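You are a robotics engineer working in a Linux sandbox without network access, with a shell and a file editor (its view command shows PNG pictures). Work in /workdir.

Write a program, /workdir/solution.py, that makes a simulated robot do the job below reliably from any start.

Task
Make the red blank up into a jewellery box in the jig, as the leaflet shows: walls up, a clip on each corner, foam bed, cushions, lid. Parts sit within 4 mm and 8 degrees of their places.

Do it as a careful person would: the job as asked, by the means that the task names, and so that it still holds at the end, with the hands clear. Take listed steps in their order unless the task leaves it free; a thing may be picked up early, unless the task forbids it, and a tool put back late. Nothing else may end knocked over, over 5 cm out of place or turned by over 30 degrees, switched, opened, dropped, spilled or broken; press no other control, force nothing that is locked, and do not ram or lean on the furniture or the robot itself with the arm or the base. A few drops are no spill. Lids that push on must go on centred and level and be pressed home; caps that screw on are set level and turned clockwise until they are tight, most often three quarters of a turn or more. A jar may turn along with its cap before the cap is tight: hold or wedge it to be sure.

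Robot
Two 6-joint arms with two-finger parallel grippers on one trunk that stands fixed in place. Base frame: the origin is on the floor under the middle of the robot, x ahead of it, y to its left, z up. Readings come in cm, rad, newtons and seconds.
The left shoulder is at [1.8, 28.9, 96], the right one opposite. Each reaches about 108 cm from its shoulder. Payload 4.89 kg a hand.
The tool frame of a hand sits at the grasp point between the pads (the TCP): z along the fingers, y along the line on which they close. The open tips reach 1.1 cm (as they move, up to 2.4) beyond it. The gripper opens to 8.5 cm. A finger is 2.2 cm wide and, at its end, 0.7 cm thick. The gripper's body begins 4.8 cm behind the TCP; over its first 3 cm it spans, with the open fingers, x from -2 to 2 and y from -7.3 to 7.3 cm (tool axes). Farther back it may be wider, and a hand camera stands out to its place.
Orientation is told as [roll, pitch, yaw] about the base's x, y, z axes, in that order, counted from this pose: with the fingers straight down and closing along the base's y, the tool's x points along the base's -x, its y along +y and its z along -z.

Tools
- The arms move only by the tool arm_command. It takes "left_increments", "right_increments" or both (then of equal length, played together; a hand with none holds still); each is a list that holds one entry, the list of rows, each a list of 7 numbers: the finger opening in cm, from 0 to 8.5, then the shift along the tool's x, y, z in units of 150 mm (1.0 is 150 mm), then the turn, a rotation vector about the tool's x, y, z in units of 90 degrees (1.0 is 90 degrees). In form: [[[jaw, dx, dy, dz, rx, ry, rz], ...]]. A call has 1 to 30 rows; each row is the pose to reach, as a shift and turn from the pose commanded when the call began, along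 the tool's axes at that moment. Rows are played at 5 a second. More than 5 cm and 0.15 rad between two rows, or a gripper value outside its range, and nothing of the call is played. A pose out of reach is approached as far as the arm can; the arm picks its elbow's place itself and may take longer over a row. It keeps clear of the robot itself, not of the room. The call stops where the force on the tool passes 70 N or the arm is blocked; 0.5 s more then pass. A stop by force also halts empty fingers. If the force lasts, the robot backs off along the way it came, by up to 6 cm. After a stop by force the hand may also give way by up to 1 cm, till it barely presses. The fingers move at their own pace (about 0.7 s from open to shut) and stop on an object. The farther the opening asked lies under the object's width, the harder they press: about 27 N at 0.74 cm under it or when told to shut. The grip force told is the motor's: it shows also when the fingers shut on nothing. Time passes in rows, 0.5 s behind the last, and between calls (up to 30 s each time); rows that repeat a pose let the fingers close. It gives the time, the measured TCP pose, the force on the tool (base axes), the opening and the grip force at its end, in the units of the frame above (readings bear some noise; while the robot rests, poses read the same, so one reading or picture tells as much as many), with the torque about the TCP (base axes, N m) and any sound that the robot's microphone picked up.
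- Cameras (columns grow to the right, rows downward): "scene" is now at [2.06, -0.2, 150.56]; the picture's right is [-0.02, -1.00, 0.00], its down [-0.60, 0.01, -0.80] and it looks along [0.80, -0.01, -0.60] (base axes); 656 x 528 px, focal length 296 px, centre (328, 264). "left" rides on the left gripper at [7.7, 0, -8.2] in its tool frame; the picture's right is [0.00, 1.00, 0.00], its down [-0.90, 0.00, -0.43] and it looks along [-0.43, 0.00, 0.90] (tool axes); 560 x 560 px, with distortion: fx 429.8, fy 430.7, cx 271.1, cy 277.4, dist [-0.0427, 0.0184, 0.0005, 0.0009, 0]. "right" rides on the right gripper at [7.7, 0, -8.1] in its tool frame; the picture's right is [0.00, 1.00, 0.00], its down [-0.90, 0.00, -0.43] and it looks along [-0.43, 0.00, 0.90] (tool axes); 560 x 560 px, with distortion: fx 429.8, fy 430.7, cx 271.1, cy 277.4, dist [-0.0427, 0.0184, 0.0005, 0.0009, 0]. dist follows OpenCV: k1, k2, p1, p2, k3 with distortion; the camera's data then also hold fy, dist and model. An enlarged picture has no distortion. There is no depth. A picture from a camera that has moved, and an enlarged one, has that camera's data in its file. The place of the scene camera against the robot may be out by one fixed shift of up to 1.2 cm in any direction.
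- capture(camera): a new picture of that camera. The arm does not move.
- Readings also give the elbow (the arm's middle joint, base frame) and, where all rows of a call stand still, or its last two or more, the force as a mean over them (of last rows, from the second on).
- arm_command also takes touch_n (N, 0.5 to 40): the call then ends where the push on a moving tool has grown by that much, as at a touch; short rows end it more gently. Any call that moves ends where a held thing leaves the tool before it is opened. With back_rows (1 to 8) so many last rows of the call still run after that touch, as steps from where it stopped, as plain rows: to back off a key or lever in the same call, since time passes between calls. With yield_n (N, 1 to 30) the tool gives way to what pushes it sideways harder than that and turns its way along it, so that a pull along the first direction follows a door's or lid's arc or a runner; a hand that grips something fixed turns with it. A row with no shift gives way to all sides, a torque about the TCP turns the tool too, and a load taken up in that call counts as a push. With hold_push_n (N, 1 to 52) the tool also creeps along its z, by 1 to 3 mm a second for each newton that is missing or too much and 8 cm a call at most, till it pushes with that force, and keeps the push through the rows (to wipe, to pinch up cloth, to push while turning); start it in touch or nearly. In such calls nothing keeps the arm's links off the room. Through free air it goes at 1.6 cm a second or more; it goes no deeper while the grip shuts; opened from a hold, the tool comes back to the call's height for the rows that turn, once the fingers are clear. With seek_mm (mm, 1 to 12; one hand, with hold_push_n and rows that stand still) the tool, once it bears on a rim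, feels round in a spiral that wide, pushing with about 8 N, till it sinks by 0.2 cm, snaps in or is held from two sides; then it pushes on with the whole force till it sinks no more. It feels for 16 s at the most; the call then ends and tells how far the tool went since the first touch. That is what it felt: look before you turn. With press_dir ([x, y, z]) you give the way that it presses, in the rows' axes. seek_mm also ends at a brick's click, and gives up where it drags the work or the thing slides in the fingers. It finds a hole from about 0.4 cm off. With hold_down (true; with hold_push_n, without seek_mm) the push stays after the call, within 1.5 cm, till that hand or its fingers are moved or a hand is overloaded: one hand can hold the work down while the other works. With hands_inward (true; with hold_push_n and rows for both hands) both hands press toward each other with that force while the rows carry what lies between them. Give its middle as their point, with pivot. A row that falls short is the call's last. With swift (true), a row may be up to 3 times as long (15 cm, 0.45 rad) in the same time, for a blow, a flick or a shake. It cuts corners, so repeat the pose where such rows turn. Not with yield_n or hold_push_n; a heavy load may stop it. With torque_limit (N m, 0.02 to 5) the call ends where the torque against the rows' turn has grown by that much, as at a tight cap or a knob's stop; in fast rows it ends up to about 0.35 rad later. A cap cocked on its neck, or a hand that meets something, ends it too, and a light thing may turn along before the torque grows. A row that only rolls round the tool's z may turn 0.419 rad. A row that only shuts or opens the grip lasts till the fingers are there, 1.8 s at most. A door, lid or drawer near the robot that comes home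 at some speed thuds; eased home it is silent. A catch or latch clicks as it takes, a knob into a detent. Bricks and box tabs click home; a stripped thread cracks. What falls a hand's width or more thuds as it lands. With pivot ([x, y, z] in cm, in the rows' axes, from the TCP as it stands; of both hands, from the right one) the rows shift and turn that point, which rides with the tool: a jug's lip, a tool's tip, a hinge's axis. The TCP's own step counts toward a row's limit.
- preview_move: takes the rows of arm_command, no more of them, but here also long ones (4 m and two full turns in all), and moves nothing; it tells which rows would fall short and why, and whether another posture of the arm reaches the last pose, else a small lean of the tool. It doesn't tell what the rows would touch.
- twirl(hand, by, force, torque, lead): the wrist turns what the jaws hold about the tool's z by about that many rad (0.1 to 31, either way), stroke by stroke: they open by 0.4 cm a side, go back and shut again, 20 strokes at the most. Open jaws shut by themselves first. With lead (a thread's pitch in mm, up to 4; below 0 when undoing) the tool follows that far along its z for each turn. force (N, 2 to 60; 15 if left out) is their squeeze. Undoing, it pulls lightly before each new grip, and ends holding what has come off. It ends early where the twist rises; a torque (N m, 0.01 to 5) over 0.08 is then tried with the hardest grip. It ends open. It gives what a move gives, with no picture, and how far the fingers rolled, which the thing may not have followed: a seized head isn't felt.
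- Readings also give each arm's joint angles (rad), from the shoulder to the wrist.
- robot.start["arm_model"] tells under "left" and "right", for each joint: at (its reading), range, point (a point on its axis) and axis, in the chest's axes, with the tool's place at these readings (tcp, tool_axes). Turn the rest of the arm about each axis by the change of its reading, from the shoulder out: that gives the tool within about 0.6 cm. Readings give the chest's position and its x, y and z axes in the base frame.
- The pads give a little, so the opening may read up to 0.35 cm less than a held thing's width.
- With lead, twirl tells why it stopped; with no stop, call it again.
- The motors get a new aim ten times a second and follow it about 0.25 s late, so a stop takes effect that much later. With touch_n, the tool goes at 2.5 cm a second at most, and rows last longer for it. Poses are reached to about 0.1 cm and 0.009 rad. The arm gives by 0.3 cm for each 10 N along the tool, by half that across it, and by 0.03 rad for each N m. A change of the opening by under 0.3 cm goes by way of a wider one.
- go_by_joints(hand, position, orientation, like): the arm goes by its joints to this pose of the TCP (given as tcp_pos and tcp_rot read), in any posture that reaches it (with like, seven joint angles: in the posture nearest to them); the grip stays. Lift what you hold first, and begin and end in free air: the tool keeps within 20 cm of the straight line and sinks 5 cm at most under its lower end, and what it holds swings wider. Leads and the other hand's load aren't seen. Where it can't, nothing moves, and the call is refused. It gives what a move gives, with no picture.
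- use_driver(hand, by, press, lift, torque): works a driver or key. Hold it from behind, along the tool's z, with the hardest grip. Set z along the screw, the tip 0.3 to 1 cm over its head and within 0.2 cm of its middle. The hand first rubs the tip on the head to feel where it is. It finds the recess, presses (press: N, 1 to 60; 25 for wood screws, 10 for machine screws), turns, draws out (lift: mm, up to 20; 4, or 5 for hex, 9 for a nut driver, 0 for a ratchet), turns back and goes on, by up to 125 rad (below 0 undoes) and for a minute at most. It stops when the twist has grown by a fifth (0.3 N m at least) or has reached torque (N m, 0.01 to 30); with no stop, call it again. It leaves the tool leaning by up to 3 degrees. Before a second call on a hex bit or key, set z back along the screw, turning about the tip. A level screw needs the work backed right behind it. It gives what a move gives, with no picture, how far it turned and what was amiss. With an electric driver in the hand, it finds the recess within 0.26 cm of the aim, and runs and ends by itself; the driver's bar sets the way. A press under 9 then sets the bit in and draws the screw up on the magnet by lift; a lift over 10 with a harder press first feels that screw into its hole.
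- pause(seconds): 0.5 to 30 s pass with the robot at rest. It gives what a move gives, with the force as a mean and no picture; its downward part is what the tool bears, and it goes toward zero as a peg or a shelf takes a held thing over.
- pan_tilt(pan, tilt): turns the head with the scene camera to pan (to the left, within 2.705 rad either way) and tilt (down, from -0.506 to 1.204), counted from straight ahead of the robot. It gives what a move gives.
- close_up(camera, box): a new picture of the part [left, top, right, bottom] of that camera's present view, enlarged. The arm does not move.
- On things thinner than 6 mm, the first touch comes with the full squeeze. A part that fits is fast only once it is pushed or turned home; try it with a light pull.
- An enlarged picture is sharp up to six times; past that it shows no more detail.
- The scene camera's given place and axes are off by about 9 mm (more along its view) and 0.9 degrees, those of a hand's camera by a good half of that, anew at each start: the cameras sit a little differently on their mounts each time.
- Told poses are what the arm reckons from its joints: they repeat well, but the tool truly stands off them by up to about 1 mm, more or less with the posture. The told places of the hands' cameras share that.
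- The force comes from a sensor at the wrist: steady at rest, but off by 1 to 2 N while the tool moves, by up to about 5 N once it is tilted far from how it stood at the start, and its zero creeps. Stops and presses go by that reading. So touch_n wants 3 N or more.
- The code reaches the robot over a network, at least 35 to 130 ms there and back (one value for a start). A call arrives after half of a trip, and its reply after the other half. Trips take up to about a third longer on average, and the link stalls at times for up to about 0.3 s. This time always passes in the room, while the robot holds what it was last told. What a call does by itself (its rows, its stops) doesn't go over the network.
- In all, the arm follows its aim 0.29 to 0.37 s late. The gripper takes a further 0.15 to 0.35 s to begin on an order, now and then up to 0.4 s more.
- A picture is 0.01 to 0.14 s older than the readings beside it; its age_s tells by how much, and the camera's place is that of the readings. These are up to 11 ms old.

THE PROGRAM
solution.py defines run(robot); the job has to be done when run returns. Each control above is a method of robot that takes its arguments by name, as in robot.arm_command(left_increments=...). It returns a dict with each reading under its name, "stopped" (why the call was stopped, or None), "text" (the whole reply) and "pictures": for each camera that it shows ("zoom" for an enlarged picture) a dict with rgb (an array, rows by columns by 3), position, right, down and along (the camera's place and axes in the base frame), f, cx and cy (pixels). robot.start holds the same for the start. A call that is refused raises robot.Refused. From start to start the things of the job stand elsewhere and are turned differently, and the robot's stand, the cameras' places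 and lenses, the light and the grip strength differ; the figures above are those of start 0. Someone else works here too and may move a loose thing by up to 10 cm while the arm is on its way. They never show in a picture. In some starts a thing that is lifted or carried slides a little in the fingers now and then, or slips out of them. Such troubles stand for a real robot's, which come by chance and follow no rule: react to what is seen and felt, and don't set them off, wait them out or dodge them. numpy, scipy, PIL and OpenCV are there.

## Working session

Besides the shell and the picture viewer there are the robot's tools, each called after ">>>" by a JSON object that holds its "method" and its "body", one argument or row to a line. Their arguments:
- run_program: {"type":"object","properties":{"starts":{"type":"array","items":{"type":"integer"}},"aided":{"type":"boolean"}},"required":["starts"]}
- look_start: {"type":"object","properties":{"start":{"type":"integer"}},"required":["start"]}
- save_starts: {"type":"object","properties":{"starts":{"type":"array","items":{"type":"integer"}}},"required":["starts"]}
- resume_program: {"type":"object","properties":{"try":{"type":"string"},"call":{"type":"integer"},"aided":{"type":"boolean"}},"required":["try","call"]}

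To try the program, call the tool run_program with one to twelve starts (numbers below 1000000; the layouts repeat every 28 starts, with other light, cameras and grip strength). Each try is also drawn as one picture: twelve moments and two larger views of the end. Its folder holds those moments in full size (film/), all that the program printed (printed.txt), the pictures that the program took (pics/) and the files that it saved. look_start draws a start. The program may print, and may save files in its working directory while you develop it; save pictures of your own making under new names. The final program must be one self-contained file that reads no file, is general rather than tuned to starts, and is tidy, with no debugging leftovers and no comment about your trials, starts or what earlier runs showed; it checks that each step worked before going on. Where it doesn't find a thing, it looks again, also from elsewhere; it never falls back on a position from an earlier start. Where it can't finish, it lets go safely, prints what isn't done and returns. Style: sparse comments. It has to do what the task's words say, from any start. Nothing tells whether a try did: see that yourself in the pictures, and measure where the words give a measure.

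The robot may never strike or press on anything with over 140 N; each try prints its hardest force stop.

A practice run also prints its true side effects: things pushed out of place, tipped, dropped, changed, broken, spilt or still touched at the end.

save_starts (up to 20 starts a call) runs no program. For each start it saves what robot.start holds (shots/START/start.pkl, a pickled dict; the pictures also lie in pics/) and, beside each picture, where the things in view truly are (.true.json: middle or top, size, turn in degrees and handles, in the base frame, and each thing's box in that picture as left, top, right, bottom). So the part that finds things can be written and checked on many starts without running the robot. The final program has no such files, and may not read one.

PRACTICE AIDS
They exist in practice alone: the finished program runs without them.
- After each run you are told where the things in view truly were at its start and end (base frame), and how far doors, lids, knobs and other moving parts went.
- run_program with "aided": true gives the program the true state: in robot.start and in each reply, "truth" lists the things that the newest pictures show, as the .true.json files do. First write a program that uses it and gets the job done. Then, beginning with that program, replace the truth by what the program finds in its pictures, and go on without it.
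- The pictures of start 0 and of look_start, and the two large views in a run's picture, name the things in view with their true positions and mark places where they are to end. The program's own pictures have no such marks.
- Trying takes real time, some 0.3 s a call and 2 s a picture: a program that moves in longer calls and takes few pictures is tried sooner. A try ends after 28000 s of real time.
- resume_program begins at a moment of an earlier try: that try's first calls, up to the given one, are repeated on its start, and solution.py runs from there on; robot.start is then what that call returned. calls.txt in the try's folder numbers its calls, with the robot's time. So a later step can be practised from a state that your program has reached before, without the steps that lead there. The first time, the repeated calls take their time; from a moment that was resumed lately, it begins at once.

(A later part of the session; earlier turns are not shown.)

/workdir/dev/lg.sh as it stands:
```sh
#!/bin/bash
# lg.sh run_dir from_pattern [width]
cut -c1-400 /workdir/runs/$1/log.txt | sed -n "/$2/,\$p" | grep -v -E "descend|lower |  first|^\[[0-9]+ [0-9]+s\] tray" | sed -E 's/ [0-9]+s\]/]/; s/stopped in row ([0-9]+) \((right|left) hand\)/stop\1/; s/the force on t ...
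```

```bash
cd /workdir/dev; cat c5_site.py c6_grasp.py
```

```text
# ---------------------------------------------------------------- the bench

def plan_view(view, image, frame, xs, ys, z):
    """An image of a view laid on a level plane, and where the view covers the plane."""
    grid = np.dstack([*np.meshgrid(xs, ys, indexing='ij'), np.full((len(xs), len(ys)), z)])
    uv = view.project(apply(frame, grid))
    free = 1 - cv2.dilate(silhouette(view, fingers(view.gap), view.hand).astype(np.uint8), disc(20))
    return sample(image, uv), np.all((uv > 2) & (uv < view.size - 3), axis=2) & (sample(free, uv) > 0)


def jig_in(view, z):
    """The likeliest place of the jig in a view: a grey plate with four brown rails, on wood."""
    cell, mid = 0.25, view.on_plane(view.centre, z)
    steps = np.arange(-45, 45, cell)
    image, covered = plan_view(view, np.minimum(hues(view)[2], 1.1), level(mid), steps, steps, 0)
    image[~covered] = 0.6
    u = np.arange(-11, 11.1, cell)
    best = (0, None)
    for yaw in np.radians(np.arange(-15, 16, 3)):
        p = np.dstack([*np.meshgrid(u, u, indexing='ij'), np.zeros((len(u), len(u)))]) @ turn(EZ * yaw)
        model = (abs(p[..., 0]) < 6.8) & (abs(p[..., 1]) < 8.3) & (JIG.depth(p + EZ) > 0.15)
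        match = cv2.matchTemplate(image, model.astype(np.float32), cv2.TM_CCOEFF_NORMED)
        i, j = np.unravel_index(match.argmax(), match.shape)
        if match[i, j] > best[0]:
            best = match[i, j], level(mid + (steps[i] - u[0], steps[j] - u[0], 0), yaw)
    return best


def grey_balance(views, J):
    """Gains that make the jig's plate grey."""
    spots = apply(J, block(np.linspace(-3, 3, 9), np.linspace(-4, 4, 9), (0,)))
    colours = np.array([np.median(sample(view.rgb, view.project(spots)), axis=0) for view in views])
    return (1 / (colours / colours.mean(1, keepdims=True)).mean(0)).astype(np.float32)


def table_edges(views, J):
    """Where the table ends in front and on the right, in the jig's frame."""
    xs, ys = np.arange(-30, 10, 0.25), np.arange(-65, 0, 0.25)
    wooden = seen = 0
    for view in views:
        r, g, b = hues(view)
        image, covered = plan_view(view, ((b < 0.72) & (g > 0.68)).astype(np.float32), J, xs, ys, TABLE)
        wooden, seen = wooden + image * covered, seen + covered
    front = wooden[:, ys > -38].sum(1) > 0.35 * seen[:, ys > -38].sum(1) + 1
    right = wooden[xs > -13].sum(0) > 0.35 * seen[xs > -13].sum(0) + 1
    return xs[max(np.flatnonzero(~front & (xs < -13)), default=0)], ys[max(np.flatnonzero(~right & (ys < -38)), default=0)]


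def rim_match(views, J, shape, xs, ys):
    """For each place, how well the rim of an open box fits the views there, and at what yaw."""
    a, b, high = shape.corners.max(0)
    edges, seen = np.zeros((2, len(xs), len(ys))), 0
    for view in views:
        image, covered = plan_view(view, tones(view, 1.0), J, xs, ys, TABLE + high)
        for k in (0, 1):
            slope = np.linalg.norm(cv2.Sobel(image, cv2.CV_32F, k, 1 - k), axis=2) / 8
            edges[k] += np.sqrt(np.minimum(slope, 0.2)) * covered
        seen = seen + covered
    edges /= np.maximum(seen, 1)
    u, yaws = np.arange(-55, 56) * (xs[1] - xs[0]), np.radians(np.arange(-24, 25, 1.5))
    match = np.ones((len(yaws), len(xs), len(ys))) * (xs > 8.5 + a)[:, None]
    for n, yaw in enumerate(yaws):
        p = abs(np.dstack(np.meshgrid(u, u, indexing='ij')) @ turn(EZ * yaw)[:2, :2])
        for k, (across, along) in enumerate([(a, b), (b, a)]):
            lines = np.exp(-((p[..., k] - across + 0.1) / 0.2) ** 2) * (p[..., 1 - k] < along)
            match[n] *= cv2.filter2D(edges[k], -1, lines / lines.sum(), borderType=cv2.BORDER_CONSTANT)
    return match.max(0), yaws[match.argmax(0)]


def trays_in(views, J):
    """The open boxes that stand behind the board."""
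    xs, ys = np.arange(7, 31, 0.2), np.arange(-50, 26, 0.2)
    match, yaws = map(np.array, zip(*[rim_match(views, J, shape, xs, ys) for shape in TRAYS]))
    found = []
    for _ in TRAYS:
        k, i, j = np.unravel_index(match.argmax(), match.shape)
        T, agree = fit(views, TRAYS[k], J @ level((xs[i], ys[j], TABLE), yaws[k, i, j]), [0.3, 0.25, 0.2],
                       slack=(0.5, 0.5, 0.01, 0.001, 0.001, 0.05))
        log('tray', k, match[k, i, j], agree, (inv(J) @ T)[:3, 3], np.degrees(yaw_of(T)))
        match[k], match[..., abs(ys - ys[j]) < 10] = 0, 0
        if agree > 0.2:
            found.append((TRAYS[k], T))
    return found


def sightings(views, kind, z, allowed, others):
    """Places where several views agree that a part of that kind may lie, the likeliest first."""
    hits = []
    for view in views:
        mask, scale = kind.mask(view, kind.colours[0], view.on_plane(view.centre, z), allowed, others)
        n, _, stats, middles = cv2.connectedComponentsWithStats(cv2.dilate(mask, disc(max(kind.bridge, 0.3) * scale)))
        for box, middle in zip(stats[1:], middles[1:]):
            point = view.on_plane(middle, z)
            size = kind.radius * view.f / np.linalg.norm(point - view.camera[:3, 3])
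            if 0.25 < box[4] / size ** 2 < 5 and allowed(point):
                hits.append((min(box[4] / size ** 2, 1.2) * (np.linalg.norm(view.rays(middle)[:2]) < 0.8), point))
    places = []
    while hits:
        worth, points = np.array([h[0] for h in hits]) + 1e-3, np.array([h[1] for h in hits])
        near = np.linalg.norm(points[:, None] - points, axis=2) < 0.6 + 0.7 * kind.radius
        group = near[(near @ worth).argmax()]
        places.append((worth[group].sum(), np.average(points[group], axis=0, weights=worth[group] ** 2)))
        hits = [hit for hit, taken in zip(hits, group) if not taken]
    return places


class Ground:
    """The height of everything on the bench, as it is and with safety margins round it."""
    CELL, MARGINS = 0.1, (0.0, 0.1, 0.2, 0.35, 0.6, 1.2)

    def __init__(self, J, solids):
        self.corner = J[:2, 3] + (-35, -70)
        height = np.full((750, 1400), J[2, 3] + TABLE, np.float32)
        for shape, T in solids:
            for corners in shape.pieces:
                self.add(height, apply(T, corners))
        self.maps = [cv2.dilate(height, disc(2 * m / self.CELL + 0.1)) + m / 2 if m else height for m in self.MARGINS]

    def cells(self, points):
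        return np.clip(((points[..., :2] - self.corner) / self.CELL + 0.5).astype(np.int32), 0, (749, 1399))

    def add(self, height, corners):
        (i0, j0), (i1, j1) = self.cells(np.array([corners.min(0), corners.max(0)]))
        x, y = self.corner[0] + np.arange(i0, i1 + 1)[:, None] * self.CELL, self.corner[1] + np.arange(j0, j1 + 1) * self.CELL
        top, bottom = np.inf, -np.inf
        for a, b, c, d in np.unique(ConvexHull(corners).equations.round(5), axis=0):
            z = -(a * x + b * y + d - 0.02) / (c if abs(c) > 1e-4 else 1e-4)
            top, bottom = (np.minimum(top, z), bottom) if c > -1e-4 else (top, np.maximum(bottom, z))
        patch = height[i0:i1 + 1, j0:j1 + 1]
        patch[:] = np.where(top >= bottom, np.maximum(patch, top), patch)

    def room(self, points):
        """How far the ground stays level with the points all round each of them."""
        flat = (abs(self.maps[0] - points[0, 2]) < 0.15).astype(np.uint8)
        return cv2.distanceTransform(flat, cv2.DIST_L2, 5)[tuple(self.cells(points).T)] * self.CELL

    def sunk(self, points, level=0):
        """How deep each point lies under the ground."""
        cells = self.cells(points)
        return self.maps[level][cells[..., 0], cells[..., 1]] - points[..., 2]

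    def clearance(self, points):
        """The widest margin that all the points keep; below zero where they run into something."""
        points = points[self.sunk(points, -1) > 0]
        if not len(points):
            return self.MARGINS[-1]
        for level in range(len(self.MARGINS) - 2, -1, -1):
            depth = self.sunk(points, level)
            points = points[depth > 0]
            if not len(points):
                return self.MARGINS[level]
        return -0.1 * depth.max() - 0.004 * len(points)


# ---------------------------------------------------------------- grasps

class Grasp:
    """A tool pose in a part's frame, with the width it holds and what it costs to rely on it."""

    def __init__(self, axes, tip, width, cost, play, fits=True, rough=False):
        self.tool = pose(tip - axes[:, 2] * tip_reach(width), axes)
        self.width, self.opening, self.cost, self.fits = width, width + 2 * play, cost, fits
        self.rough = rough


def grasps_across(shape, y, middle, width, depths, sides, least, spacing):
    """Tool axes, tip place and pad area of the grips that close along y on two faces of a shape."""
    skin = shape.skin(spacing)
    skin = skin[shape.depth(skin) > -0.01] - middle
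    across = skin @ y
    faces = [skin[abs(across - s * width / 2) < 0.06] for s in (1, -1)]
    beside = skin[(abs(across) > width / 2 + 0.08) & (abs(across) < width / 2 + 1.5)]
    for angle in np.radians(np.arange(0, 360, 15)):
        z = turn(y * angle) @ np.roll(y, 1)
        x = np.cross(y, z)
        flat = np.column_stack([x, z])
        patches, others = [(face @ flat).astype(np.float32) for face in faces], beside @ flat
        for side, depth in itertools.product(sides, depths):
            tip = min(p[:, 1].min() for p in patches) + depth
            held = [p[(abs(p[:, 0] - side) < 1.1) & (p[:, 1] < tip) & (p[:, 1] > tip - 3.5)] for p in patches]
            if min(map(len, held)) < 3 or np.any((abs(others[:, 0] - side) < 1.25) & (others[:, 1] < tip + 0.15)):
                continue
            area = cv2.intersectConvexConvex(*map(cv2.convexHull, held))[0]
            if area > least:
                for s in (1, -1):
                    yield np.column_stack([s * x, s * y, z]), middle + side * x + tip * z, area


def clip_grasps():
    found, depths, sides = [], (0.6, 0.85, 1.1, 1.4, 1.7), np.arange(-1.6, 1.7, 0.27)
    for y, middle, width, cost in [(EY, -0.84 * EY, 0.72, 0), (EX, -0.84 * EX, 0.72, 0), (EZ, 0 * EZ, 1.6, 0.6),
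                                   (EX, 0 * EX, 2.4, 0.4), (EY, 0 * EY, 2.4, 0.4)]:
        for axes, tip, area in grasps_across(CLIP.shape, y, middle, width, depths, sides, 0.3, 0.08):
            fits = width < 1 and area > 0.75 and axes[2, 2] < -0.85 and tip[2] - 1.1 * abs(axes[2, 0]) > -0.36
            hidden = axes[:, 0] @ (1, 1, 0) > 0
            found.append(Grasp(axes, tip, width, cost + 1 / area + 0.3 * hidden, 0.4, fits))
    return found


def cushion_grasps():
    found, solid = [], Shape([rounded((1.8, 3.15, 1.35), 0.2)])
    for y, width, cost in [(EX, 3.6, 0), (EZ, 2.7, 0), (EY, 6.3, 0.5)]:
        for axes, tip, area in grasps_across(solid, y, 0 * y, width, (0.9, 1.4, 2.0, 2.6), np.arange(-2.1, 2.2, 0.7), 0.9, 0.15):
            off = np.linalg.norm(tip - axes[:, 2] * (tip @ axes[:, 2]))
            found.append(Grasp(axes, tip, width, cost + 1.5 / area + 0.3 * off, 0.45))
    return found


def handle_grasps(y, top, width, depth, play):
    """Grips from above on a bar that runs through a part's middle."""
    found = []
    for lean, s in itertools.product(np.radians(np.arange(-35, 36, 5)), (1, -1)):
        z = turn(y * lean) @ -EZ
        tip = EZ * (top - depth + 1.1 * abs(sin(lean)))
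        found.append(Grasp(np.column_stack([s * np.cross(y, z), s * y, z]), tip, width, abs(lean), play))
    return found


def rough_grasps(shape, T, ground):
    """Grips on whatever corners and edges of a posed part lie opposite each other; good only for laying it anew."""
    found, points = [], np.vstack([shape.points, shape.corners])
    side, depth = block(np.arange(-1.6, 1.7, 0.2), np.arange(0.5, 2.8, 0.2), (0,)).T[:2]
    leans = [lean for lean in block(*[np.arange(-0.8, 0.9, 0.2)] * 2, (0,)) if np.linalg.norm(lean) < 0.85]
    tips = block(np.linspace(-1.1, 1.1, 5), (0, 0.95), (0,))
    for lean, spin in itertools.product(leans, np.arange(18) * pi / 18):
        axes = T[:3, :3].T @ turn(lean) @ DOWN @ turn(EZ * spin)
        x, y, z = (points @ axes).T.astype(np.float32)
        tip = z.min() + depth
        inward = np.minimum(1.1 - abs(x - side[:, None]), tip[:, None] - z).astype(np.float32)
        lows, highs = (np.array([s * np.where(inward > bite, s * y, -9).max(1) for bite in (-0.1, 0.15, 0.3, 0.45)]) for s in (-1, 1))
        low, high, missed = lows[1], highs[1], np.maximum(lows - lows[0], highs[0] - highs) > 0.08
        ends = np.hstack([np.column_stack([side, end, tip])[:, None] + s * tips for s, end in [(-1, low), (1, high)]])
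        ends = apply(T @ pose(R=axes), ends)
        tight = sum(w * (ground.sunk(ends, k).max(1) > 0) for k, w in enumerate((5, 3, 1.5, 0.5)))
        cost = 0.3 * abs(side) + 0.5 * abs(depth - 1.6) + 10 * missed[2] + 2 * missed[3]
        good = np.flatnonzero(~missed[1] & (high - low > 0.6) & (high - low < 7.6))
        for k in good[np.argsort((tight + cost)[good])[:4]]:
            a, b = ((x + 1j * z)[(inward[k] > 0.15) & (abs(y - end) < 0.04)] for end in (low[k], high[k]))
            skew = abs(a[:, None] - b).min() / (high[k] - low[k])
            middle = axes @ (side[k], (low[k] + high[k]) / 2, tip[k])
            if skew < 0.3:
                found += [Grasp(axes * (s, s, 1), middle, high[k] - low[k], 3 + cost[k] + 6 * skew, 0.3, False, True) for s in (1, -1)]
    return found


def cramped(clearance):
    return 10 - 30 * clearance if clearance < 0 else float(np.interp(clearance, Ground.MARGINS, (6, 2.5, 0.9, 0.3, 0.1, 0)))


def strain(arm, tool, grasp, ground):
    """What speaks against the hand opening and closing at a pose; infinite where it can't."""
    back = shifted(tool, -6 * tool[:3, 2])
    postures = [arm.posture(T) for T in (tool, raised(tool, 7), back)]
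    if not all(postures):
        return np.inf
    wide = hand_points(grasp.opening)
    points = [apply(tool, wide), apply(tool, hand_points(grasp.width)), apply(between(tool, back, 0.5), wide[::3]), apply(back, wide[::3])]
    return (cramped(ground.clearance(np.vstack(points))) + 2 / min(p[0] for p in postures) ** 2
            + 4 * max(max(abs(p[1]) for p in postures) - 2.7, 0))


def plan(arm, T, grasps, targets, ground, floor, tried=()):
    """The cheapest grasp to take a part from pose T to one of the targets, given as (cost, pose, is its final place)."""
    tools = np.array([g.tool for g in grasps])
    tips = np.array([apply(g.tool, block((-1.1, 1.1), (-g.opening / 2 - 0.7, g.opening / 2 + 0.7), (tip_reach(g.opening),))) for g in grasps])

    def leaning(P, floor):
        tilt = np.arccos(np.clip(-tools[:, :3, 2] @ P[2, :3], -1, 1))
        return np.where((tilt < 1.1) & ((tips @ P[2, :3]).min(1) + P[2, 3] > floor), (tilt / 0.7) ** 2, np.inf)

    unfit = np.array([0 if g.fits else np.inf for g in grasps])
    picking = leaning(T, floor + TABLE - BOARD) + [g.cost for g in grasps]
    for tool in tried:
        picking += 3 * np.exp(-np.linalg.norm(abs(T @ tools)[:, :3, :3] - abs(tool)[:3, :3], axis=(1, 2)) ** 2 / 0.1)
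    placing = np.array([cost + leaning(P, floor + 0.1) + (unfit if final else 0) for cost, P, final in targets])
    best = (np.inf, None, None)
    for i in np.argsort(picking + placing.min(0)):
        if picking[i] + placing[:, i].min() >= best[0]:
            break
        so_far = picking[i] + strain(arm, T @ tools[i], grasps[i], ground)
        for k in np.argsort(placing[:, i]):
            if so_far + placing[k, i] + 0.2 >= best[0]:
                break
            cost = so_far + placing[k, i] + strain(arm, targets[k][1] @ tools[i], grasps[i], ground)
            if cost < best[0]:
                best = cost, grasps[i], targets[k]
    return best
```

```bash
cd /workdir/dev; ./lg.sh 024_start187 "." 200 | head -150
```

```text
[13] jig right 0.86 [76.19 -11.56 75.00] -0.00
[19] press [-0.0 0.0 0.5] [0.3 0.0 9.9] 0.39
[20] felt 0.11 [76.16 -11.57 75.11] [0.05 0.19 -1.02]
[44] inspect foam bed [0.88 -31.33 0.0] [[4.74 0.77 1] [1.65 0.69 22]] [ERR [-0.07 -0.04 -0.02] 0 149.0]
[50] inspect cushion [13.15 -16.03 0.0] [[3.00 0.97 18] [2.73 0.98 20]] [ERR [-0.09 -0.07 0.03] 18 58.0]
[56] inspect cushion [-12.81 -32.34 0.0] [[3.50 0.95 1] [3.49 0.95 1]] [ERR [-0.06 -0.02 0.03] 0 34.0]
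[62] inspect clip [10.57 -1.24 0.0] [[6.71 0.93 121] [6.25 0.92 121]] [ERR [-0.04 -0.04 0.01] 122 84.0]
[68] inspect clip [13.14 6.75 0.0] [[2.41 0.96 90] [2.05 0.95 88]] [ERR [-0.1 -0.14 0.01] 90 172.0]
[74] inspect clip [-4.80 -16.73 -0.0] [[5.67 0.93 1] [5.45 0.93 1]] [ERR [-0.05 -0.08 0.1] 0 -49.0]
[80] inspect clip [-12.33 3.57 -0.0] [[5.86 0.94 1] [5.16 0.94 1]] [ERR [-0.11 -0.07 0.1] 0 -8.0]
[86] inspect blank [-0.90 20.35 1.92] [[4.41 0.98 0] [-1.00 0.93 2]] [ERR [-0.03 -0.1 0.03] 0 -90.0]
[97] jig left 0.89 [76.19 -11.48 75.10] 0.00
[105] inspect lid [5.85 44.17 0.7] [[6.55 0.79 7] [6.55 0.79 7]] [ERR [-0.02 -0.05 -0.32] 6 -83.0]
[105] plan 42.06 right False [-8.0 -24.0 0.33] width 2.46 rough leans [0.63 0.63] strains [10.42 0.31] risk 16.61
[112] inspect clip [10.59 -1.66 -1.10] [[7.20 0.92 120] [6.36 0.91 122]] [ERR [-0.06 -0.04 0.06] 122 84.0]
[112] plan 40.27 right False [-8.0 -24.0 0.32] width 2.46 rough leans [0.63 0.63] strains [10.14 0.31] risk 16.31
[112] draw tray 0.27 [1.99 0.13 0.00] [-3.42 -5.28 3.43] 0.17
[116] gripped 0.25 0.2 [0.3 0.5 0.8]
[129] inspect clip [10.57 -1.66 -1.05] [[6.57 0.87 179] [5.34 0.86 173]] [ERR [-0.02 -0.11 0.11] 180 72.0]
[129] plan 22.70 right False [-8.0 -24.0 0.52] width 0.74 rough leans [0.63 0.93] strains [2.50 0.48] risk 6.32
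[129] drag 0.14 [1.08 -0.62 0.0] -0.13 0.03 [-0.51 -1.2 -0.8]
[131] take clip [7.90 0.92] [-0.02 -0.01 -0.00] [ERR [-0.04 -0.12 0.11] 180 72.0]
[134] gripped 0.74 0.72 [-0.3 0.1 3.6]
[136] in hand clip 2.21 [0.0 0.0 -0.02] [0.0 -0.00 0.0] [ERR [0.15 -0.06 0.13] 90 -103.0]
[137]    right [69.57 -37.32 77.09] [-0.03 0.93 -0.55] F [-0.9 1.7 2.1] gap 0.72 40.9 stop7: touch
[145] inspect clip [-8.07 -23.97 0.52] [[5.05 0.94 91] [3.07 0.91 91]] [ERR [0.01 -0.02 -0.05] 90 89.0]
[145] plan 8.17 right False [-9.0 -12.0 0.12] width 0.72  leans [0.54 1.04] strains [0.00 0.30] risk 1.03
[147] take clip [6.42 0.95] [0.01 0.00 0.00] [ERR [0.03 -0.02 -0.05] 90 89.0]
[150] gripped 0.72 0.68 [0.9 1.6 0.6]
[152] in hand clip 3.12 [-0.01 0.0 -0.06] [0.0 -0.00 0.0] [ERR [-0.06 -0.14 -0.03] 1 60.0]
[162] inspect clip [-9.03 -11.97 0.12] [[4.89 0.93 1] [4.75 0.92 3]] [ERR [-0.08 -0.01 0.05] 0 60.0]
[162] plan -1.12 right True [4.18 -5.68 2.65] width 0.72  leans [0.02 0.0] strains [0.10 0.11] risk 0.76
[162] plan 26.94 right False [3.0 -19.0 -0.16] width 1.62 rough leans [0.0 0.0] strains [1.12 0.10] risk 4.79
[168] inspect clip [13.73 6.62 -1.60] [[2.99 0.96 90] [2.11 0.96 88]] [ERR [-0.07 -0.11 -0.01] 90 172.0]
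[168] plan 26.96 right False [3.0 -19.0 -0.16] width 1.62 rough leans [0.0 0.0] strains [1.17 0.10] risk 4.82
[170] take clip [2.18 0.95] [0.02 0.02 0.00] [ERR [-0.05 -0.08 -0.01] 90 172.0]
[173] gripped 1.62 1.65 [0.1 0.5 0.7]
[175] in hand clip 1.36 [-0.01 0.0 -0.06] [-0.0 0.00 0.0] [ERR [-0.09 -0.06 0.05] 90 -70.0]
[176]    right [79.83 -32.07 77.37] [0.0 0.00 1.92] F [0.4 0.5 1.8] gap 1.65 41.0 stop8: touch
[184] inspect clip [2.93 -19.01 -0.16] [[3.71 0.94 91] [2.97 0.94 89]] [ERR [-0.09 -0.06 0.03] 90 -70.0]
[184] plan 22.12 right False [-8.0 -24.0 0.97] width 1.6  leans [1.03 0.75] strains [0.30 0.30] risk 2.43
[187] take clip [1.25 0.89] [0.00 0.05 -0.00] [ERR [-0.08 -0.01 0.03] 90 -70.0]
[189]    right [78.49 -28.47 77.24] [-0.02 1.03 1.89] F [0.7 4.0 1.4] gap 2.4 0.1 stop7: touch
[197] inspect clip [3.04 -18.98 -0.18] [[3.54 0.95 90] [3.27 0.94 89]] [ERR [-0.08 -0.04 0.02] 90 -70.0]
[197] plan 23.40 right False [3.0 -19.0 -0.15] width 1.6  leans [0.01 0.01] strains [0.00 0.00] risk 1.37
[199] take clip [3.23 0.97] [0.01 -0.01 0.00] [ERR [-0.06 -0.06 0.02] 90 -70.0]
[202] gripped 1.6 1.65 [0.3 -0.1 0.2]
[204] in hand clip 1.83 [0.24 0.0 0.03] [0.0 0.29 0.0] [ERR [-0.17 0.21 0.0] 90 -70.0]
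[206]    right [78.93 -30.14 77.91] [0.00 -0.29 -1.22] F [0.3 1.2 0.8] gap 1.65 30.4 stop6: touch
[214] inspect clip [2.93 -19.01 -0.15] [[3.31 0.94 90] [3.28 0.95 90]] [ERR [-0.04 -0.04 -0.01] 90 -70.0]
[214] plan 22.19 right False [-8.0 -24.0 0.97] width 1.6  leans [1.05 0.75] strains [0.30 0.30] risk 2.43
[216] take clip [0.95 0.89] [0.01 0.03 -0.00] [ERR [-0.03 -0.01 -0.01] 90 -70.0]
[222] inspect clip [3.09 -19.56 -0.22] [[3.47 0.94 90] [3.25 0.95 90]] [ERR [-0.03 -0.05 0.02] 90 -70.0]
[222] plan 22.19 right False [-8.0 -24.0 0.97] width 1.6  leans [1.05 0.75] strains [0.30 0.30] risk 2.43
[225] take clip [0.87 0.87] [0.01 0.05 -0.00] [ERR [-0.01 0.0 0.02] 90 -70.0]
[227]    right [78.35 -28.68 77.4] [-0.00 1.04 1.90] F [0.9 4.5 1.3] gap 2.45 0.1 stop5: touch
[235] inspect clip [3.11 -19.57 -0.19] [[3.63 0.94 90] [3.17 0.93 90]] [ERR [-0.03 -0.02 -0.02] 90 -70.0]
[235] plan 23.4 right False [3.0 -19.0 -0.16] width 1.6  leans [0.00 0.00] strains [0.00 0.00] risk 1.37
[237] take clip [2.60 0.97] [0.03 -0.01 0.00] [ERR [0.01 -0.03 -0.02] 90 -70.0]
[240] gripped 1.6 1.68 [0.1 0.4 0.3]
[242] in hand clip 1.90 [0.23 0.0 -0.08] [-0.0 0.29 0.0] [ERR [-0.18 0.19 0.1] 90 -71.0]
[244]    right [78.96 -30.07 77.79] [-0.00 -0.30 -1.23] F [0.4 1.3 0.0] gap 1.65 34.8 stop6: touch
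[252] inspect clip [2.93 -19.01 -0.16] [[3.80 0.95 90] [3.79 0.94 90]] [ERR [-0.03 -0.09 -0.04] 90 -71.0]
[252] plan 22.11 right False [-8.0 -24.0 0.97] width 1.6  leans [1.03 0.75] strains [0.30 0.30] risk 2.43
[254] take clip [2.32 0.90] [0.00 0.02 -0.00] [ERR [-0.02 -0.07 -0.04] 90 -71.0]
[256]    right [78.56 -28.84 77.27] [0.01 1.03 1.90] F [1.1 4.2 0.9] gap 2.4 0.0 stop7: touch
[264] inspect clip [3.11 -19.51 -0.25] [[3.62 0.94 90] [3.08 0.94 89]] [ERR [-0.04 -0.08 0.0] 90 -71.0]
[264] plan 23.39 right False [3.0 -19.0 -0.16] width 1.6  leans [0.00 0.00] strains [0.00 0.00] risk 1.37
[266] take clip [3.00 0.97] [0.04 0.00 0.0] [ERR [0.0 -0.08 0.0] 90 -71.0]
[269] gripped 1.6 1.65 [0.4 0.1 0.0]
[271] in hand clip 1.75 [0.24 0.0 0.09] [-0.0 0.29 0.0] [ERR [-0.13 0.15 -0.1] 90 -72.0]
[273]    right [78.83 -30.07 77.87] [0.00 -0.29 -1.24] F [0.9 0.8 0.4] gap 1.65 32.8 stop6: touch
[281] inspect clip [2.93 -19.01 -0.16] [[3.79 0.94 90] [3.19 0.94 89]] [ERR [-0.08 -0.03 0.03] 90 -72.0]
[281] plan 22.16 right False [-8.0 -24.0 0.97] width 1.6  leans [1.04 0.75] strains [0.30 0.30] risk 2.43
[283] take clip [0.90 0.87] [0.01 0.03 -0.00] [ERR [-0.06 0.01 0.03] 90 -72.0]
[285]    right [78.46 -28.97 77.32] [-0.00 1.04 1.86] F [1.3 4.2 1.2] gap 2.35 0.0 stop7: touch
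[293] inspect clip [2.96 -19.45 -0.18] [[3.70 0.95 90] [3.20 0.95 89]] [ERR [-0.06 -0.04 0.0] 90 -72.0]
[293] plan 23.39 right False [3.0 -19.0 -0.16] width 1.6  leans [0.00 0.00] strains [0.00 0.00] risk 1.37
[295] take clip [2.82 0.97] [0.04 0.0 0.0] [ERR [-0.02 -0.04 0.0] 90 -72.0]
[298] gripped 1.6 1.65 [0.0 0.3 0.2]
[300] in hand clip 1.77 [0.24 0.0 0.03] [0.0 0.29 0.0] [ERR [-0.15 0.16 -0.01] 90 -72.0]
[302]    right [78.93 -30.06 77.85] [0.01 -0.3 -1.26] F [0.2 1.2 0.6] gap 1.65 34.9 stop6: touch
[310] inspect clip [2.93 -19.01 -0.16] [[3.53 0.95 90] [2.90 0.94 89]] [ERR [-0.05 -0.05 -0.04] 90 -73.0]
[310] plan 22.15 right False [-8.0 -24.0 0.97] width 1.6  leans [1.04 0.75] strains [0.30 0.30] risk 2.43
[312] take clip [2.26 0.89] [0.01 0.03 -0.00] [ERR [-0.04 -0.01 -0.04] 90 -73.0]
[314]    right [78.51 -28.64 77.27] [0.00 1.03 1.86] F [1.5 4.0 1.1] gap 2.45 0.1 stop5: touch
[322] inspect clip [3.08 -19.47 -0.25] [[3.51 0.95 90] [3.02 0.95 89]] [ERR [-0.05 -0.03 -0.0] 90 -73.0]
[322] plan 23.39 right False [3.0 -19.0 -0.16] width 1.6  leans [0.00 0.00] strains [0.00 0.00] risk 1.37
[324] take clip [2.67 0.97] [0.03 -0.01 0.00] [ERR [-0.01 -0.04 -0.0] 90 -73.0]
[327] gripped 1.6 1.65 [0.7 0.8 0.1]
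[329] in hand clip 1.94 [0.24 0.0 -0.03] [-0.0 0.29 0.0] [ERR [-0.12 0.23 0.01] 90 -73.0]
[331]    right [78.9 -30.07 77.83] [0.00 -0.30 -1.27] F [1.0 1.2 0.3] gap 1.65 33.3 stop6: touch
[339] inspect clip [2.93 -19.01 -0.16] [[3.65 0.95 90] [3.11 0.95 89]] [ERR [-0.11 -0.1 0.04] 90 -74.0]
[339] plan 22.14 right False [-8.0 -24.0 0.97] width 1.6  leans [1.04 0.75] strains [0.30 0.30] risk 2.44
[341] take clip [1.21 0.91] [0.00 0.05 -0.00] [ERR [-0.1 -0.04 0.04] 90 -74.0]
[343]    right [78.63 -28.99 77.33] [0.00 1.04 1.85] F [1.5 4.4 1.6] gap 2.45 0.1 stop7: touch
[351] inspect clip [3.02 -19.52 -0.17] [[3.79 0.96 90] [3.36 0.96 90]] [ERR [-0.08 -0.08 -0.0] 90 -74.0]
[351] plan 23.38 right False [3.0 -19.0 -0.16] width 1.6  leans [0.00 0.00] strains [0.00 0.00] risk 1.37
[353] take clip [3.01 0.97] [0.01 -0.01 0.00] [ERR [-0.07 -0.09 -0.0] 90 -74.0]
[356] gripped 1.6 1.65 [0.6 0.8 -0.2]
[358] in hand clip 1.93 [-0.01 0.0 -0.02] [-0.0 -0.00 0.0] [ERR [-0.03 -0.15 -0.05] 90 -74.0]
[368] inspect clip [2.93 -19.01 -0.16] [[3.90 0.95 90] [2.57 0.90 90]] [ERR [-0.06 -0.01 -0.01] 90 -74.0]
[368] plan 22.17 right False [-8.0 -24.0 0.97] width 1.6  leans [1.05 0.75] strains [0.30 0.30] risk 2.44
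[370] take clip [1.88 0.88] [0.01 0.02 -0.00] [ERR [-0.04 0.02 -0.01] 90 -74.0]
[372]    right [78.33 -27.95 77.38] [-0.00 1.04 1.83] F [1.3 4.6 2.0] gap 2.4 0.0 stop6: touch
[380] inspect clip [2.97 -18.93 -0.22] [[3.67 0.97 91] [3.01 0.96 90]] [ERR [-0.05 -0.0 0.0] 90 -74.0]
[380] plan 23.38 right False [3.0 -19.0 -0.15] width 1.6  leans [0.01 0.01] strains [0.00 0.00] risk 1.37
[382] take clip [2.96 0.97] [-0.00 -0.02 0.00] [ERR [-0.05 -0.03 0.01] 90 -74.0]
[385] gripped 1.6 1.65 [0.0 1.2 0.0]
[387] in hand clip 1.92 [0.24 0.0 0.05] [0.0 0.29 0.0] [ERR [-0.13 0.2 0.0] 90 -74.0]
[389]    right [78.96 -30.07 77.83] [0.01 -0.29 -1.30] F [0.5 1.6 0.5] gap 1.65 32.7 stop6: touch
[397] inspect clip [2.93 -19.01 -0.15] [[3.50 0.97 91] [3.40 0.96 91]] [ERR [-0.09 -0.02 0.0] 90 -75.0]
[397] plan 22.11 right False [-8.0 -24.0 0.97] width 1.6  leans [1.03 0.75] strains [0.30 0.30] risk 2.44
[399] take clip [1.92 0.93] [0.00 0.04 -0.00] [ERR [-0.09 0.02 -0.0] 90 -75.0]
[401]    right [78.57 -28.68 77.27] [-0.03 1.03 1.81] F [1.3 4.1 1.2] gap 2.45 0.0 stop6: touch
[409] inspect clip [3.04 -19.44 -0.21] [[3.88 0.97 91] [3.41 0.96 90]] [ERR [-0.11 -0.01 0.06] 90 -75.0]
[409] plan 23.38 right False [3.0 -19.0 -0.15] width 1.6  leans [0.01 0.01] strains [0.00 0.00] risk 1.37
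[411] take clip [2.62 0.97] [0.02 0.00 0.0] [ERR [-0.09 -0.0 0.06] 90 -75.0]
[414] gripped 1.6 1.65 [-0.5 0.5 0.1]
[416] in hand clip 1.94 [-0.00 0.0 0.10] [0.0 0.00 -0.0] [ERR [-0.08 -0.13 0.0] 89 -74.0]
[426] inspect clip [2.93 -19.01 -0.15] [[3.35 0.97 90] [3.08 0.97 90]] [ERR [-0.11 -0.06 0.02] 90 -75.0]
[426] plan 22.14 right False [-8.0 -24.0 0.97] width 1.6  leans [1.04 0.75] strains [0.30 0.30] risk 2.44
[428] take clip [1.52 0.88] [0.01 0.04 -0.00] [ERR [-0.1 -0.02 0.01] 90 -75.0]
[430]    right [78.43 -28.06 77.34] [-0.02 1.04 1.80] F [1.5 4.7 1.4] gap 2.45 0.0 stop6: touch
[438] inspect clip [2.92 -18.98 -0.2] [[3.50 0.97 90] [3.02 0.96 89]] [ERR [-0.11 -0.05 0.03] 90 -75.0]
[438] plan 23.38 right False [3.0 -19.0 -0.16] width 1.6  leans [0.00 0.00] strains [0.00 0.00] risk 1.37
[440] take clip [2.75 0.97] [0.01 0.00 -0.0] [ERR [-0.1 -0.05 0.03] 90 -75.0]
[443] gripped 1.6 1.68 [0.1 0.4 0.0]
[445] in hand clip 1.82 [0.24 0.0 0.13] [-0.0 0.29 0.0] [ERR [-0.07 0.19 -0.07] 90 -76.0]
[447]    right [78.94 -30.04 77.89] [0.00 -0.29 -1.32] F [0.6 1.8 0.5] gap 1.65 33.5 stop6: touch
[449] FAILED Traceback (most recent call last):
  File "solution.py" line 1750 in run
    job.lay_out_clips()
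    ~~~~~~~~~~~~~~~~~^^
  File "solution.py" line 1704 in lay_out_clips
    self.bring(part self.clips self.corners() fetch=False)
    ~~~~~~~~~~^^^^^^^^^^^^^^^^^^^^^^^^^^^^^^^^^^^^^^^^^^^^^^^
  File "solution.py" line 1603 in bring
    raise Trouble(fa {part.kind.name} could not be picked up)
<run_path>.Trouble: a clip could not be picked up
```

```bash
cd /workdir/dev; cat t81.py; ls ../runs/024_start187 | head -80; cat c1_core.py
```

```text
exec(open('off.py').read())
ims=[]
for a in sys.argv[2:]:
    f=glob.glob('/workdir/runs/%s/%s_*.pkl'%(sys.argv[1],a))[0]
    d=load(f)
    ims+=[v.rgb[...,::-1] for v in d['views']]
sheet(ims,size=420)
0013_cal.pkl
0038_survey.pkl
0044_inspect.pkl
0050_inspect.pkl
0056_inspect.pkl
0062_inspect.pkl
0068_inspect.pkl
0074_inspect.pkl
0080_inspect.pkl
0086_inspect.pkl
0097_cal.pkl
0105_inspect.pkl
0105_survey.ckp
0112_inspect.pkl
0123_tray.pkl
0129_inspect.pkl
0131_take.pkl
0136_hand.pkl
0145_inspect.pkl
0147_take.pkl
0152_hand.pkl
0162_inspect.pkl
0168_inspect.pkl
0170_take.pkl
0175_hand.pkl
0184_inspect.pkl
0187_take.pkl
0197_inspect.pkl
0199_take.pkl
0204_hand.pkl
0214_inspect.pkl
0216_take.pkl
0222_inspect.pkl
0225_take.pkl
0235_inspect.pkl
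0237_take.pkl
0242_hand.pkl
0252_inspect.pkl
0254_take.pkl
0264_inspect.pkl
0266_take.pkl
0271_hand.pkl
0281_inspect.pkl
0283_take.pkl
0293_inspect.pkl
0295_take.pkl
0300_hand.pkl
0310_inspect.pkl
0312_take.pkl
0322_inspect.pkl
0324_take.pkl
0329_hand.pkl
0339_inspect.pkl
0341_take.pkl
0351_inspect.pkl
0353_take.pkl
0358_hand.pkl
0368_inspect.pkl
0370_take.pkl
0380_inspect.pkl
0382_take.pkl
0387_hand.pkl
0397_inspect.pkl
0399_take.pkl
0409_inspect.pkl
0411_take.pkl
0416_hand.pkl
0426_inspect.pkl
0428_take.pkl
0438_inspect.pkl
0440_take.pkl
0445_hand.pkl
calls.txt
film
film.png
log.txt
pics
printed.txt
solution.py
import itertools
from collections import namedtuple
from math import acos, asin, atan2, cos, hypot, pi, radians, sin, sqrt

import cv2
import numpy as np
from scipy.spatial import ConvexHull, cKDTree
from scipy.spatial.transform import Rotation

# Lengths are in cm, angles in rad; a pose is a 4 x 4 matrix in the base frame.
EX, EY, EZ = np.eye(3)
DOWN = np.diag([-1.0, 1.0, -1.0])


class Trouble(Exception):
    pass


def unit(v):
    v = np.asarray(v, float)
    return v / np.maximum(np.linalg.norm(v, axis=-1, keepdims=True), 1e-12)


def turn(vector):
    return cv2.Rodrigues(np.array(vector, float))[0]


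def turn_of(R):
    return Rotation.from_matrix(R[:3, :3]).as_rotvec()


def pose(p=(0, 0, 0), R=None):
    T = np.eye(4)
    T[:3, 3] = p
    if R is not None:
        T[:3, :3] = R
    return T


def level(p, yaw=0.0):
    return pose(p, turn(EZ * yaw))


def inv(T):
    return pose(-T[:3, :3].T @ T[:3, 3], T[:3, :3].T)


def apply(T, points):
    return np.asarray(points, float) @ T[:3, :3].T + T[:3, 3]


def shifted(T, by):
    return pose(T[:3, 3] + by, T[:3, :3])


def raised(T, by):
    return shifted(T, EZ * by)


def yaw_of(T):
    return atan2(T[1, 0] - T[0, 1], T[0, 0] + T[1, 1])


def tilt_of(T):
    return acos(np.clip(T[2, 2], -1, 1))


def apart(A, B):
    """Distance and angle between two poses."""
    c = (np.sum(A[:3, :3] * B[:3, :3]) - 1) / 2
    return np.linalg.norm(A[:3, 3] - B[:3, 3]), acos(np.clip(c, -1, 1))


def between(A, B, k):
    w = turn_of(A[:3, :3].T @ B[:3, :3])
    return pose(A[:3, 3] + k * (B[:3, 3] - A[:3, 3]), A[:3, :3] @ turn(k * w))


def wrap(a):
    return (a + pi) % (2 * pi) - pi


# ---------------------------------------------------------------- arms and cameras

class View:
    """An undistorted picture and the pose of the hand that took it."""

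    def __init__(self, picture, hand, arm):
        self.rgb = np.ascontiguousarray(picture['rgb'])
        self.f, self.centre = picture['f'], np.array([picture['cx'], picture['cy']])
        self.hand, self.arm, self.gap = hand, arm, arm.gap
        self.size = np.array(self.rgb.shape[1::-1])
        self.cache = {}

    @property
    def camera(self):
        return self.hand @ self.arm.mount

    def project(self, points, camera=None):
        q = apply(inv(self.camera if camera is None else camera), points)
        return q[..., :2] / np.maximum(q[..., 2:], 1.0) * self.f + self.centre

    def rays(self, pixels):
        q = (np.asarray(pixels, float) - self.centre) / self.f
        return unit(np.concatenate([q, np.ones_like(q[..., :1])], -1) @ self.camera[:3, :3].T)

    def on_plane(self, pixels, z):
        origin, d = self.camera[:3, 3], self.rays(pixels)
        return origin + d * (z - origin[2]) / d[..., 2:]


class Arm:
    def __init__(self, robot, side):
        self.robot, self.side = robot, side
        self.read(robot.start)
        self.aim, self.jaw = self.pose, min(self.gap, 8.5)
        pic = robot.start['pictures'][side]
        axes = Rotation.from_matrix(np.column_stack([pic['right'], pic['down'], pic['along']])).as_matrix()
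        self.mount = self.told_mount = inv(self.pose) @ pose(pic['position'], axes)
        self.balance = np.ones(3, np.float32)
        self.lens, self.frame = (pic['f'], pic['cx'], pic['cy']), pic['rgb'].shape[1::-1]
        model = robot.start['arm_model'][side]
        joint, axis = np.array(model['point']), np.array(model['axis'])
        self.base = joint[0] + robot.start['chest position']
        across = np.eye(3) - np.outer(axis[1], axis[1])
        self.upper = np.linalg.norm(across @ (joint[3] - joint[1]))
        self.fore = np.linalg.norm(across @ (joint[4] - joint[3]))
        self.offset = (joint[5] - joint[0]) @ axis[1]
        self.knuckle = abs((joint[6] - joint[5]) @ axis[5])
        self.length = abs((np.array(model['tcp']) - joint[5]) @ axis[6])

    def read(self, reply):
        s = self.side
        self.pose = pose(reply[s + '_tcp_pos'], Rotation.from_euler('xyz', reply[s + '_tcp_rot']).as_matrix() @ DOWN)
        self.gap = reply[s + '_finger_gap']
        self.force, self.torque = np.array(reply[s + '_force']), np.array(reply[s + '_wrist_torque'])
        self.stopped = reply['stopped']

    def posture(self, T):
        """Spare reach, wrist spin and wrist place for a tool pose; None if the arm cannot take it."""
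        z = T[:3, 2]
        w = T[:3, 3] - self.length * z - self.base
        r = hypot(w[0], w[1])
        if r < 25:
            return None
        heading = atan2(w[1], w[0]) - asin(self.offset / r)
        ahead, side = np.array([cos(heading), sin(heading), 0]), np.array([-sin(heading), cos(heading), 0])
        za, zs = z @ ahead, z @ side
        if abs(zs) > 0.9:
            return None
        link = (za * EZ - z[2] * ahead) / hypot(za, z[2])
        p = w - self.knuckle * link
        spare = self.upper + self.fore - hypot(p @ ahead, p[2])
        spin = atan2(link @ T[:3, 1], -link @ T[:3, 0])
        if not 0.8 < spare < 50 or abs(spin) > 2.95:
            return None
        return spare, spin, p + self.base

    def leaning(self, point, lean, spin=0.0):
        """Tool pose at a point, leaning away from the shoulder and spun about its own axis."""
        d = np.asarray(point) - self.base
        heading = atan2(d[1], d[0]) - asin(self.offset / hypot(d[0], d[1]))
        return pose(point, turn(EZ * heading) @ turn(-EY * lean) @ DOWN @ turn(EZ * spin))

    def play(self, poses, hold=0, **options):
        """Runs through closely spaced poses; tells whether the last one was reached without a stop."""
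        poses = list(poses) + [poses[-1]] * hold
        for first in range(0, len(poses), 30):
            part, back = poses[first:first + 30], inv(self.aim)
            rows = [[float(v) for v in (self.jaw, *(D[:3, 3] / 15), *(turn_of(D) / (pi / 2)))]
                    for D in (back @ T for T in part)]
            self.read(self.robot.arm_command(**{self.side + '_increments': [rows]}, **options))
            astray = apart(self.pose, part[-1])[0] > 1.5 and np.linalg.norm(self.force) < 12 and not self.stopped
            if astray: log('ASTRAY', (self.pose - part[-1])[:3, 3], hold)
            self.aim = self.pose if self.stopped else part[-1]
            if self.stopped:
                return False
        return True

    def move(self, *targets, step=4.0, swing=0.14, jaw=None, hold=0, **options):
        if jaw is not None:
            self.jaw = float(np.clip(jaw, 0, 8.5))
        poses, last = [], self.aim
        for T in targets:
            distance, angle = apart(last, T)
            n = int(max(distance / step, angle / swing)) + 1
            poses += [between(last, T, (k + 1) / n) for k in range(n)]
            last = T
        return self.play(poses, hold, **options)

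    def spins(self, A, B):
        """Poses from A to B that lean the short way and spin the way the wrist allows."""
        axis = np.cross(A[:3, 2], B[:3, 2])
        lean = unit(axis) * atan2(np.linalg.norm(axis), A[:3, 2] @ B[:3, 2])
        rest = turn_of((turn(lean) @ A[:3, :3]).T @ B[:3, :3])[2]
        a, b = self.posture(A), self.posture(B)
        if a and b:
            rest += 2 * pi * round((b[1] - a[1] - rest) / (2 * pi))
        n = int(max(apart(A, B)[0] / 4.5, hypot(np.linalg.norm(lean), rest) / 0.13)) + 1
        return [pose(A[:3, 3] + k * (B[:3, 3] - A[:3, 3]), turn(k * lean) @ A[:3, :3] @ turn(EZ * k * rest))
                for k in np.arange(1, n + 1) / n]

    def go(self, *targets, jaw=None, hold=0):
        if jaw is not None:
            self.jaw = float(np.clip(jaw, 0, 8.5))
        poses = [self.aim]
        for T in targets:
            poses += self.spins(poses[-1], T)
        return self.play(poses[1:], hold)

    def grip(self, jaw):
        self.move(self.aim, jaw=jaw, hold=4)

    def descend(self, T, height):
        """Comes down on a pose through free air and notes what the arm falls short by, for the next move."""
        self.move(raised(T, height), step=1.0, swing=0.08)
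        if self.move(T, step=0.4, hold=2, touch_n=6):
            log('   descend', (self.pose - T)[:3, 3], apart(self.pose, T)[1])
            self.aim = self.pose

    def holds(self, width):
        return max(width - 0.55, 0.1) < self.gap < 1.03 * width + 0.13

    def look(self, point=None, width=None):
        """A picture: the whole view, or an enlarged one of about that width round a point."""
        w, h = self.frame
        box = [0, 0, w, h]
        if point is not None:
            f, cx, cy = self.lens
            q = apply(inv(self.pose @ self.mount), point)
            half = np.clip(f * width / q[2] / 2, w / 12, min(w, h) / 2)
            u = np.clip(cx + f * q[0] / q[2], half, w - half)
            v = np.clip(cy + f * q[1] / q[2], half, h - half)
            box = [int(round(c)) for c in (u - half, v - half, u + half, v + half)]
        return View(self.robot.close_up(camera=self.side, box=box)['pictures']['zoom'], self.pose, self)

    def sighting(self, point, distance, lean, spin=0.0):
        """Tool pose that has a point in the middle of the camera's view."""
        T = self.leaning(point, lean, spin)
        return shifted(T, -T[:3, :3] @ (self.mount[:3, 3] + distance * self.mount[:3, 2]))
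```

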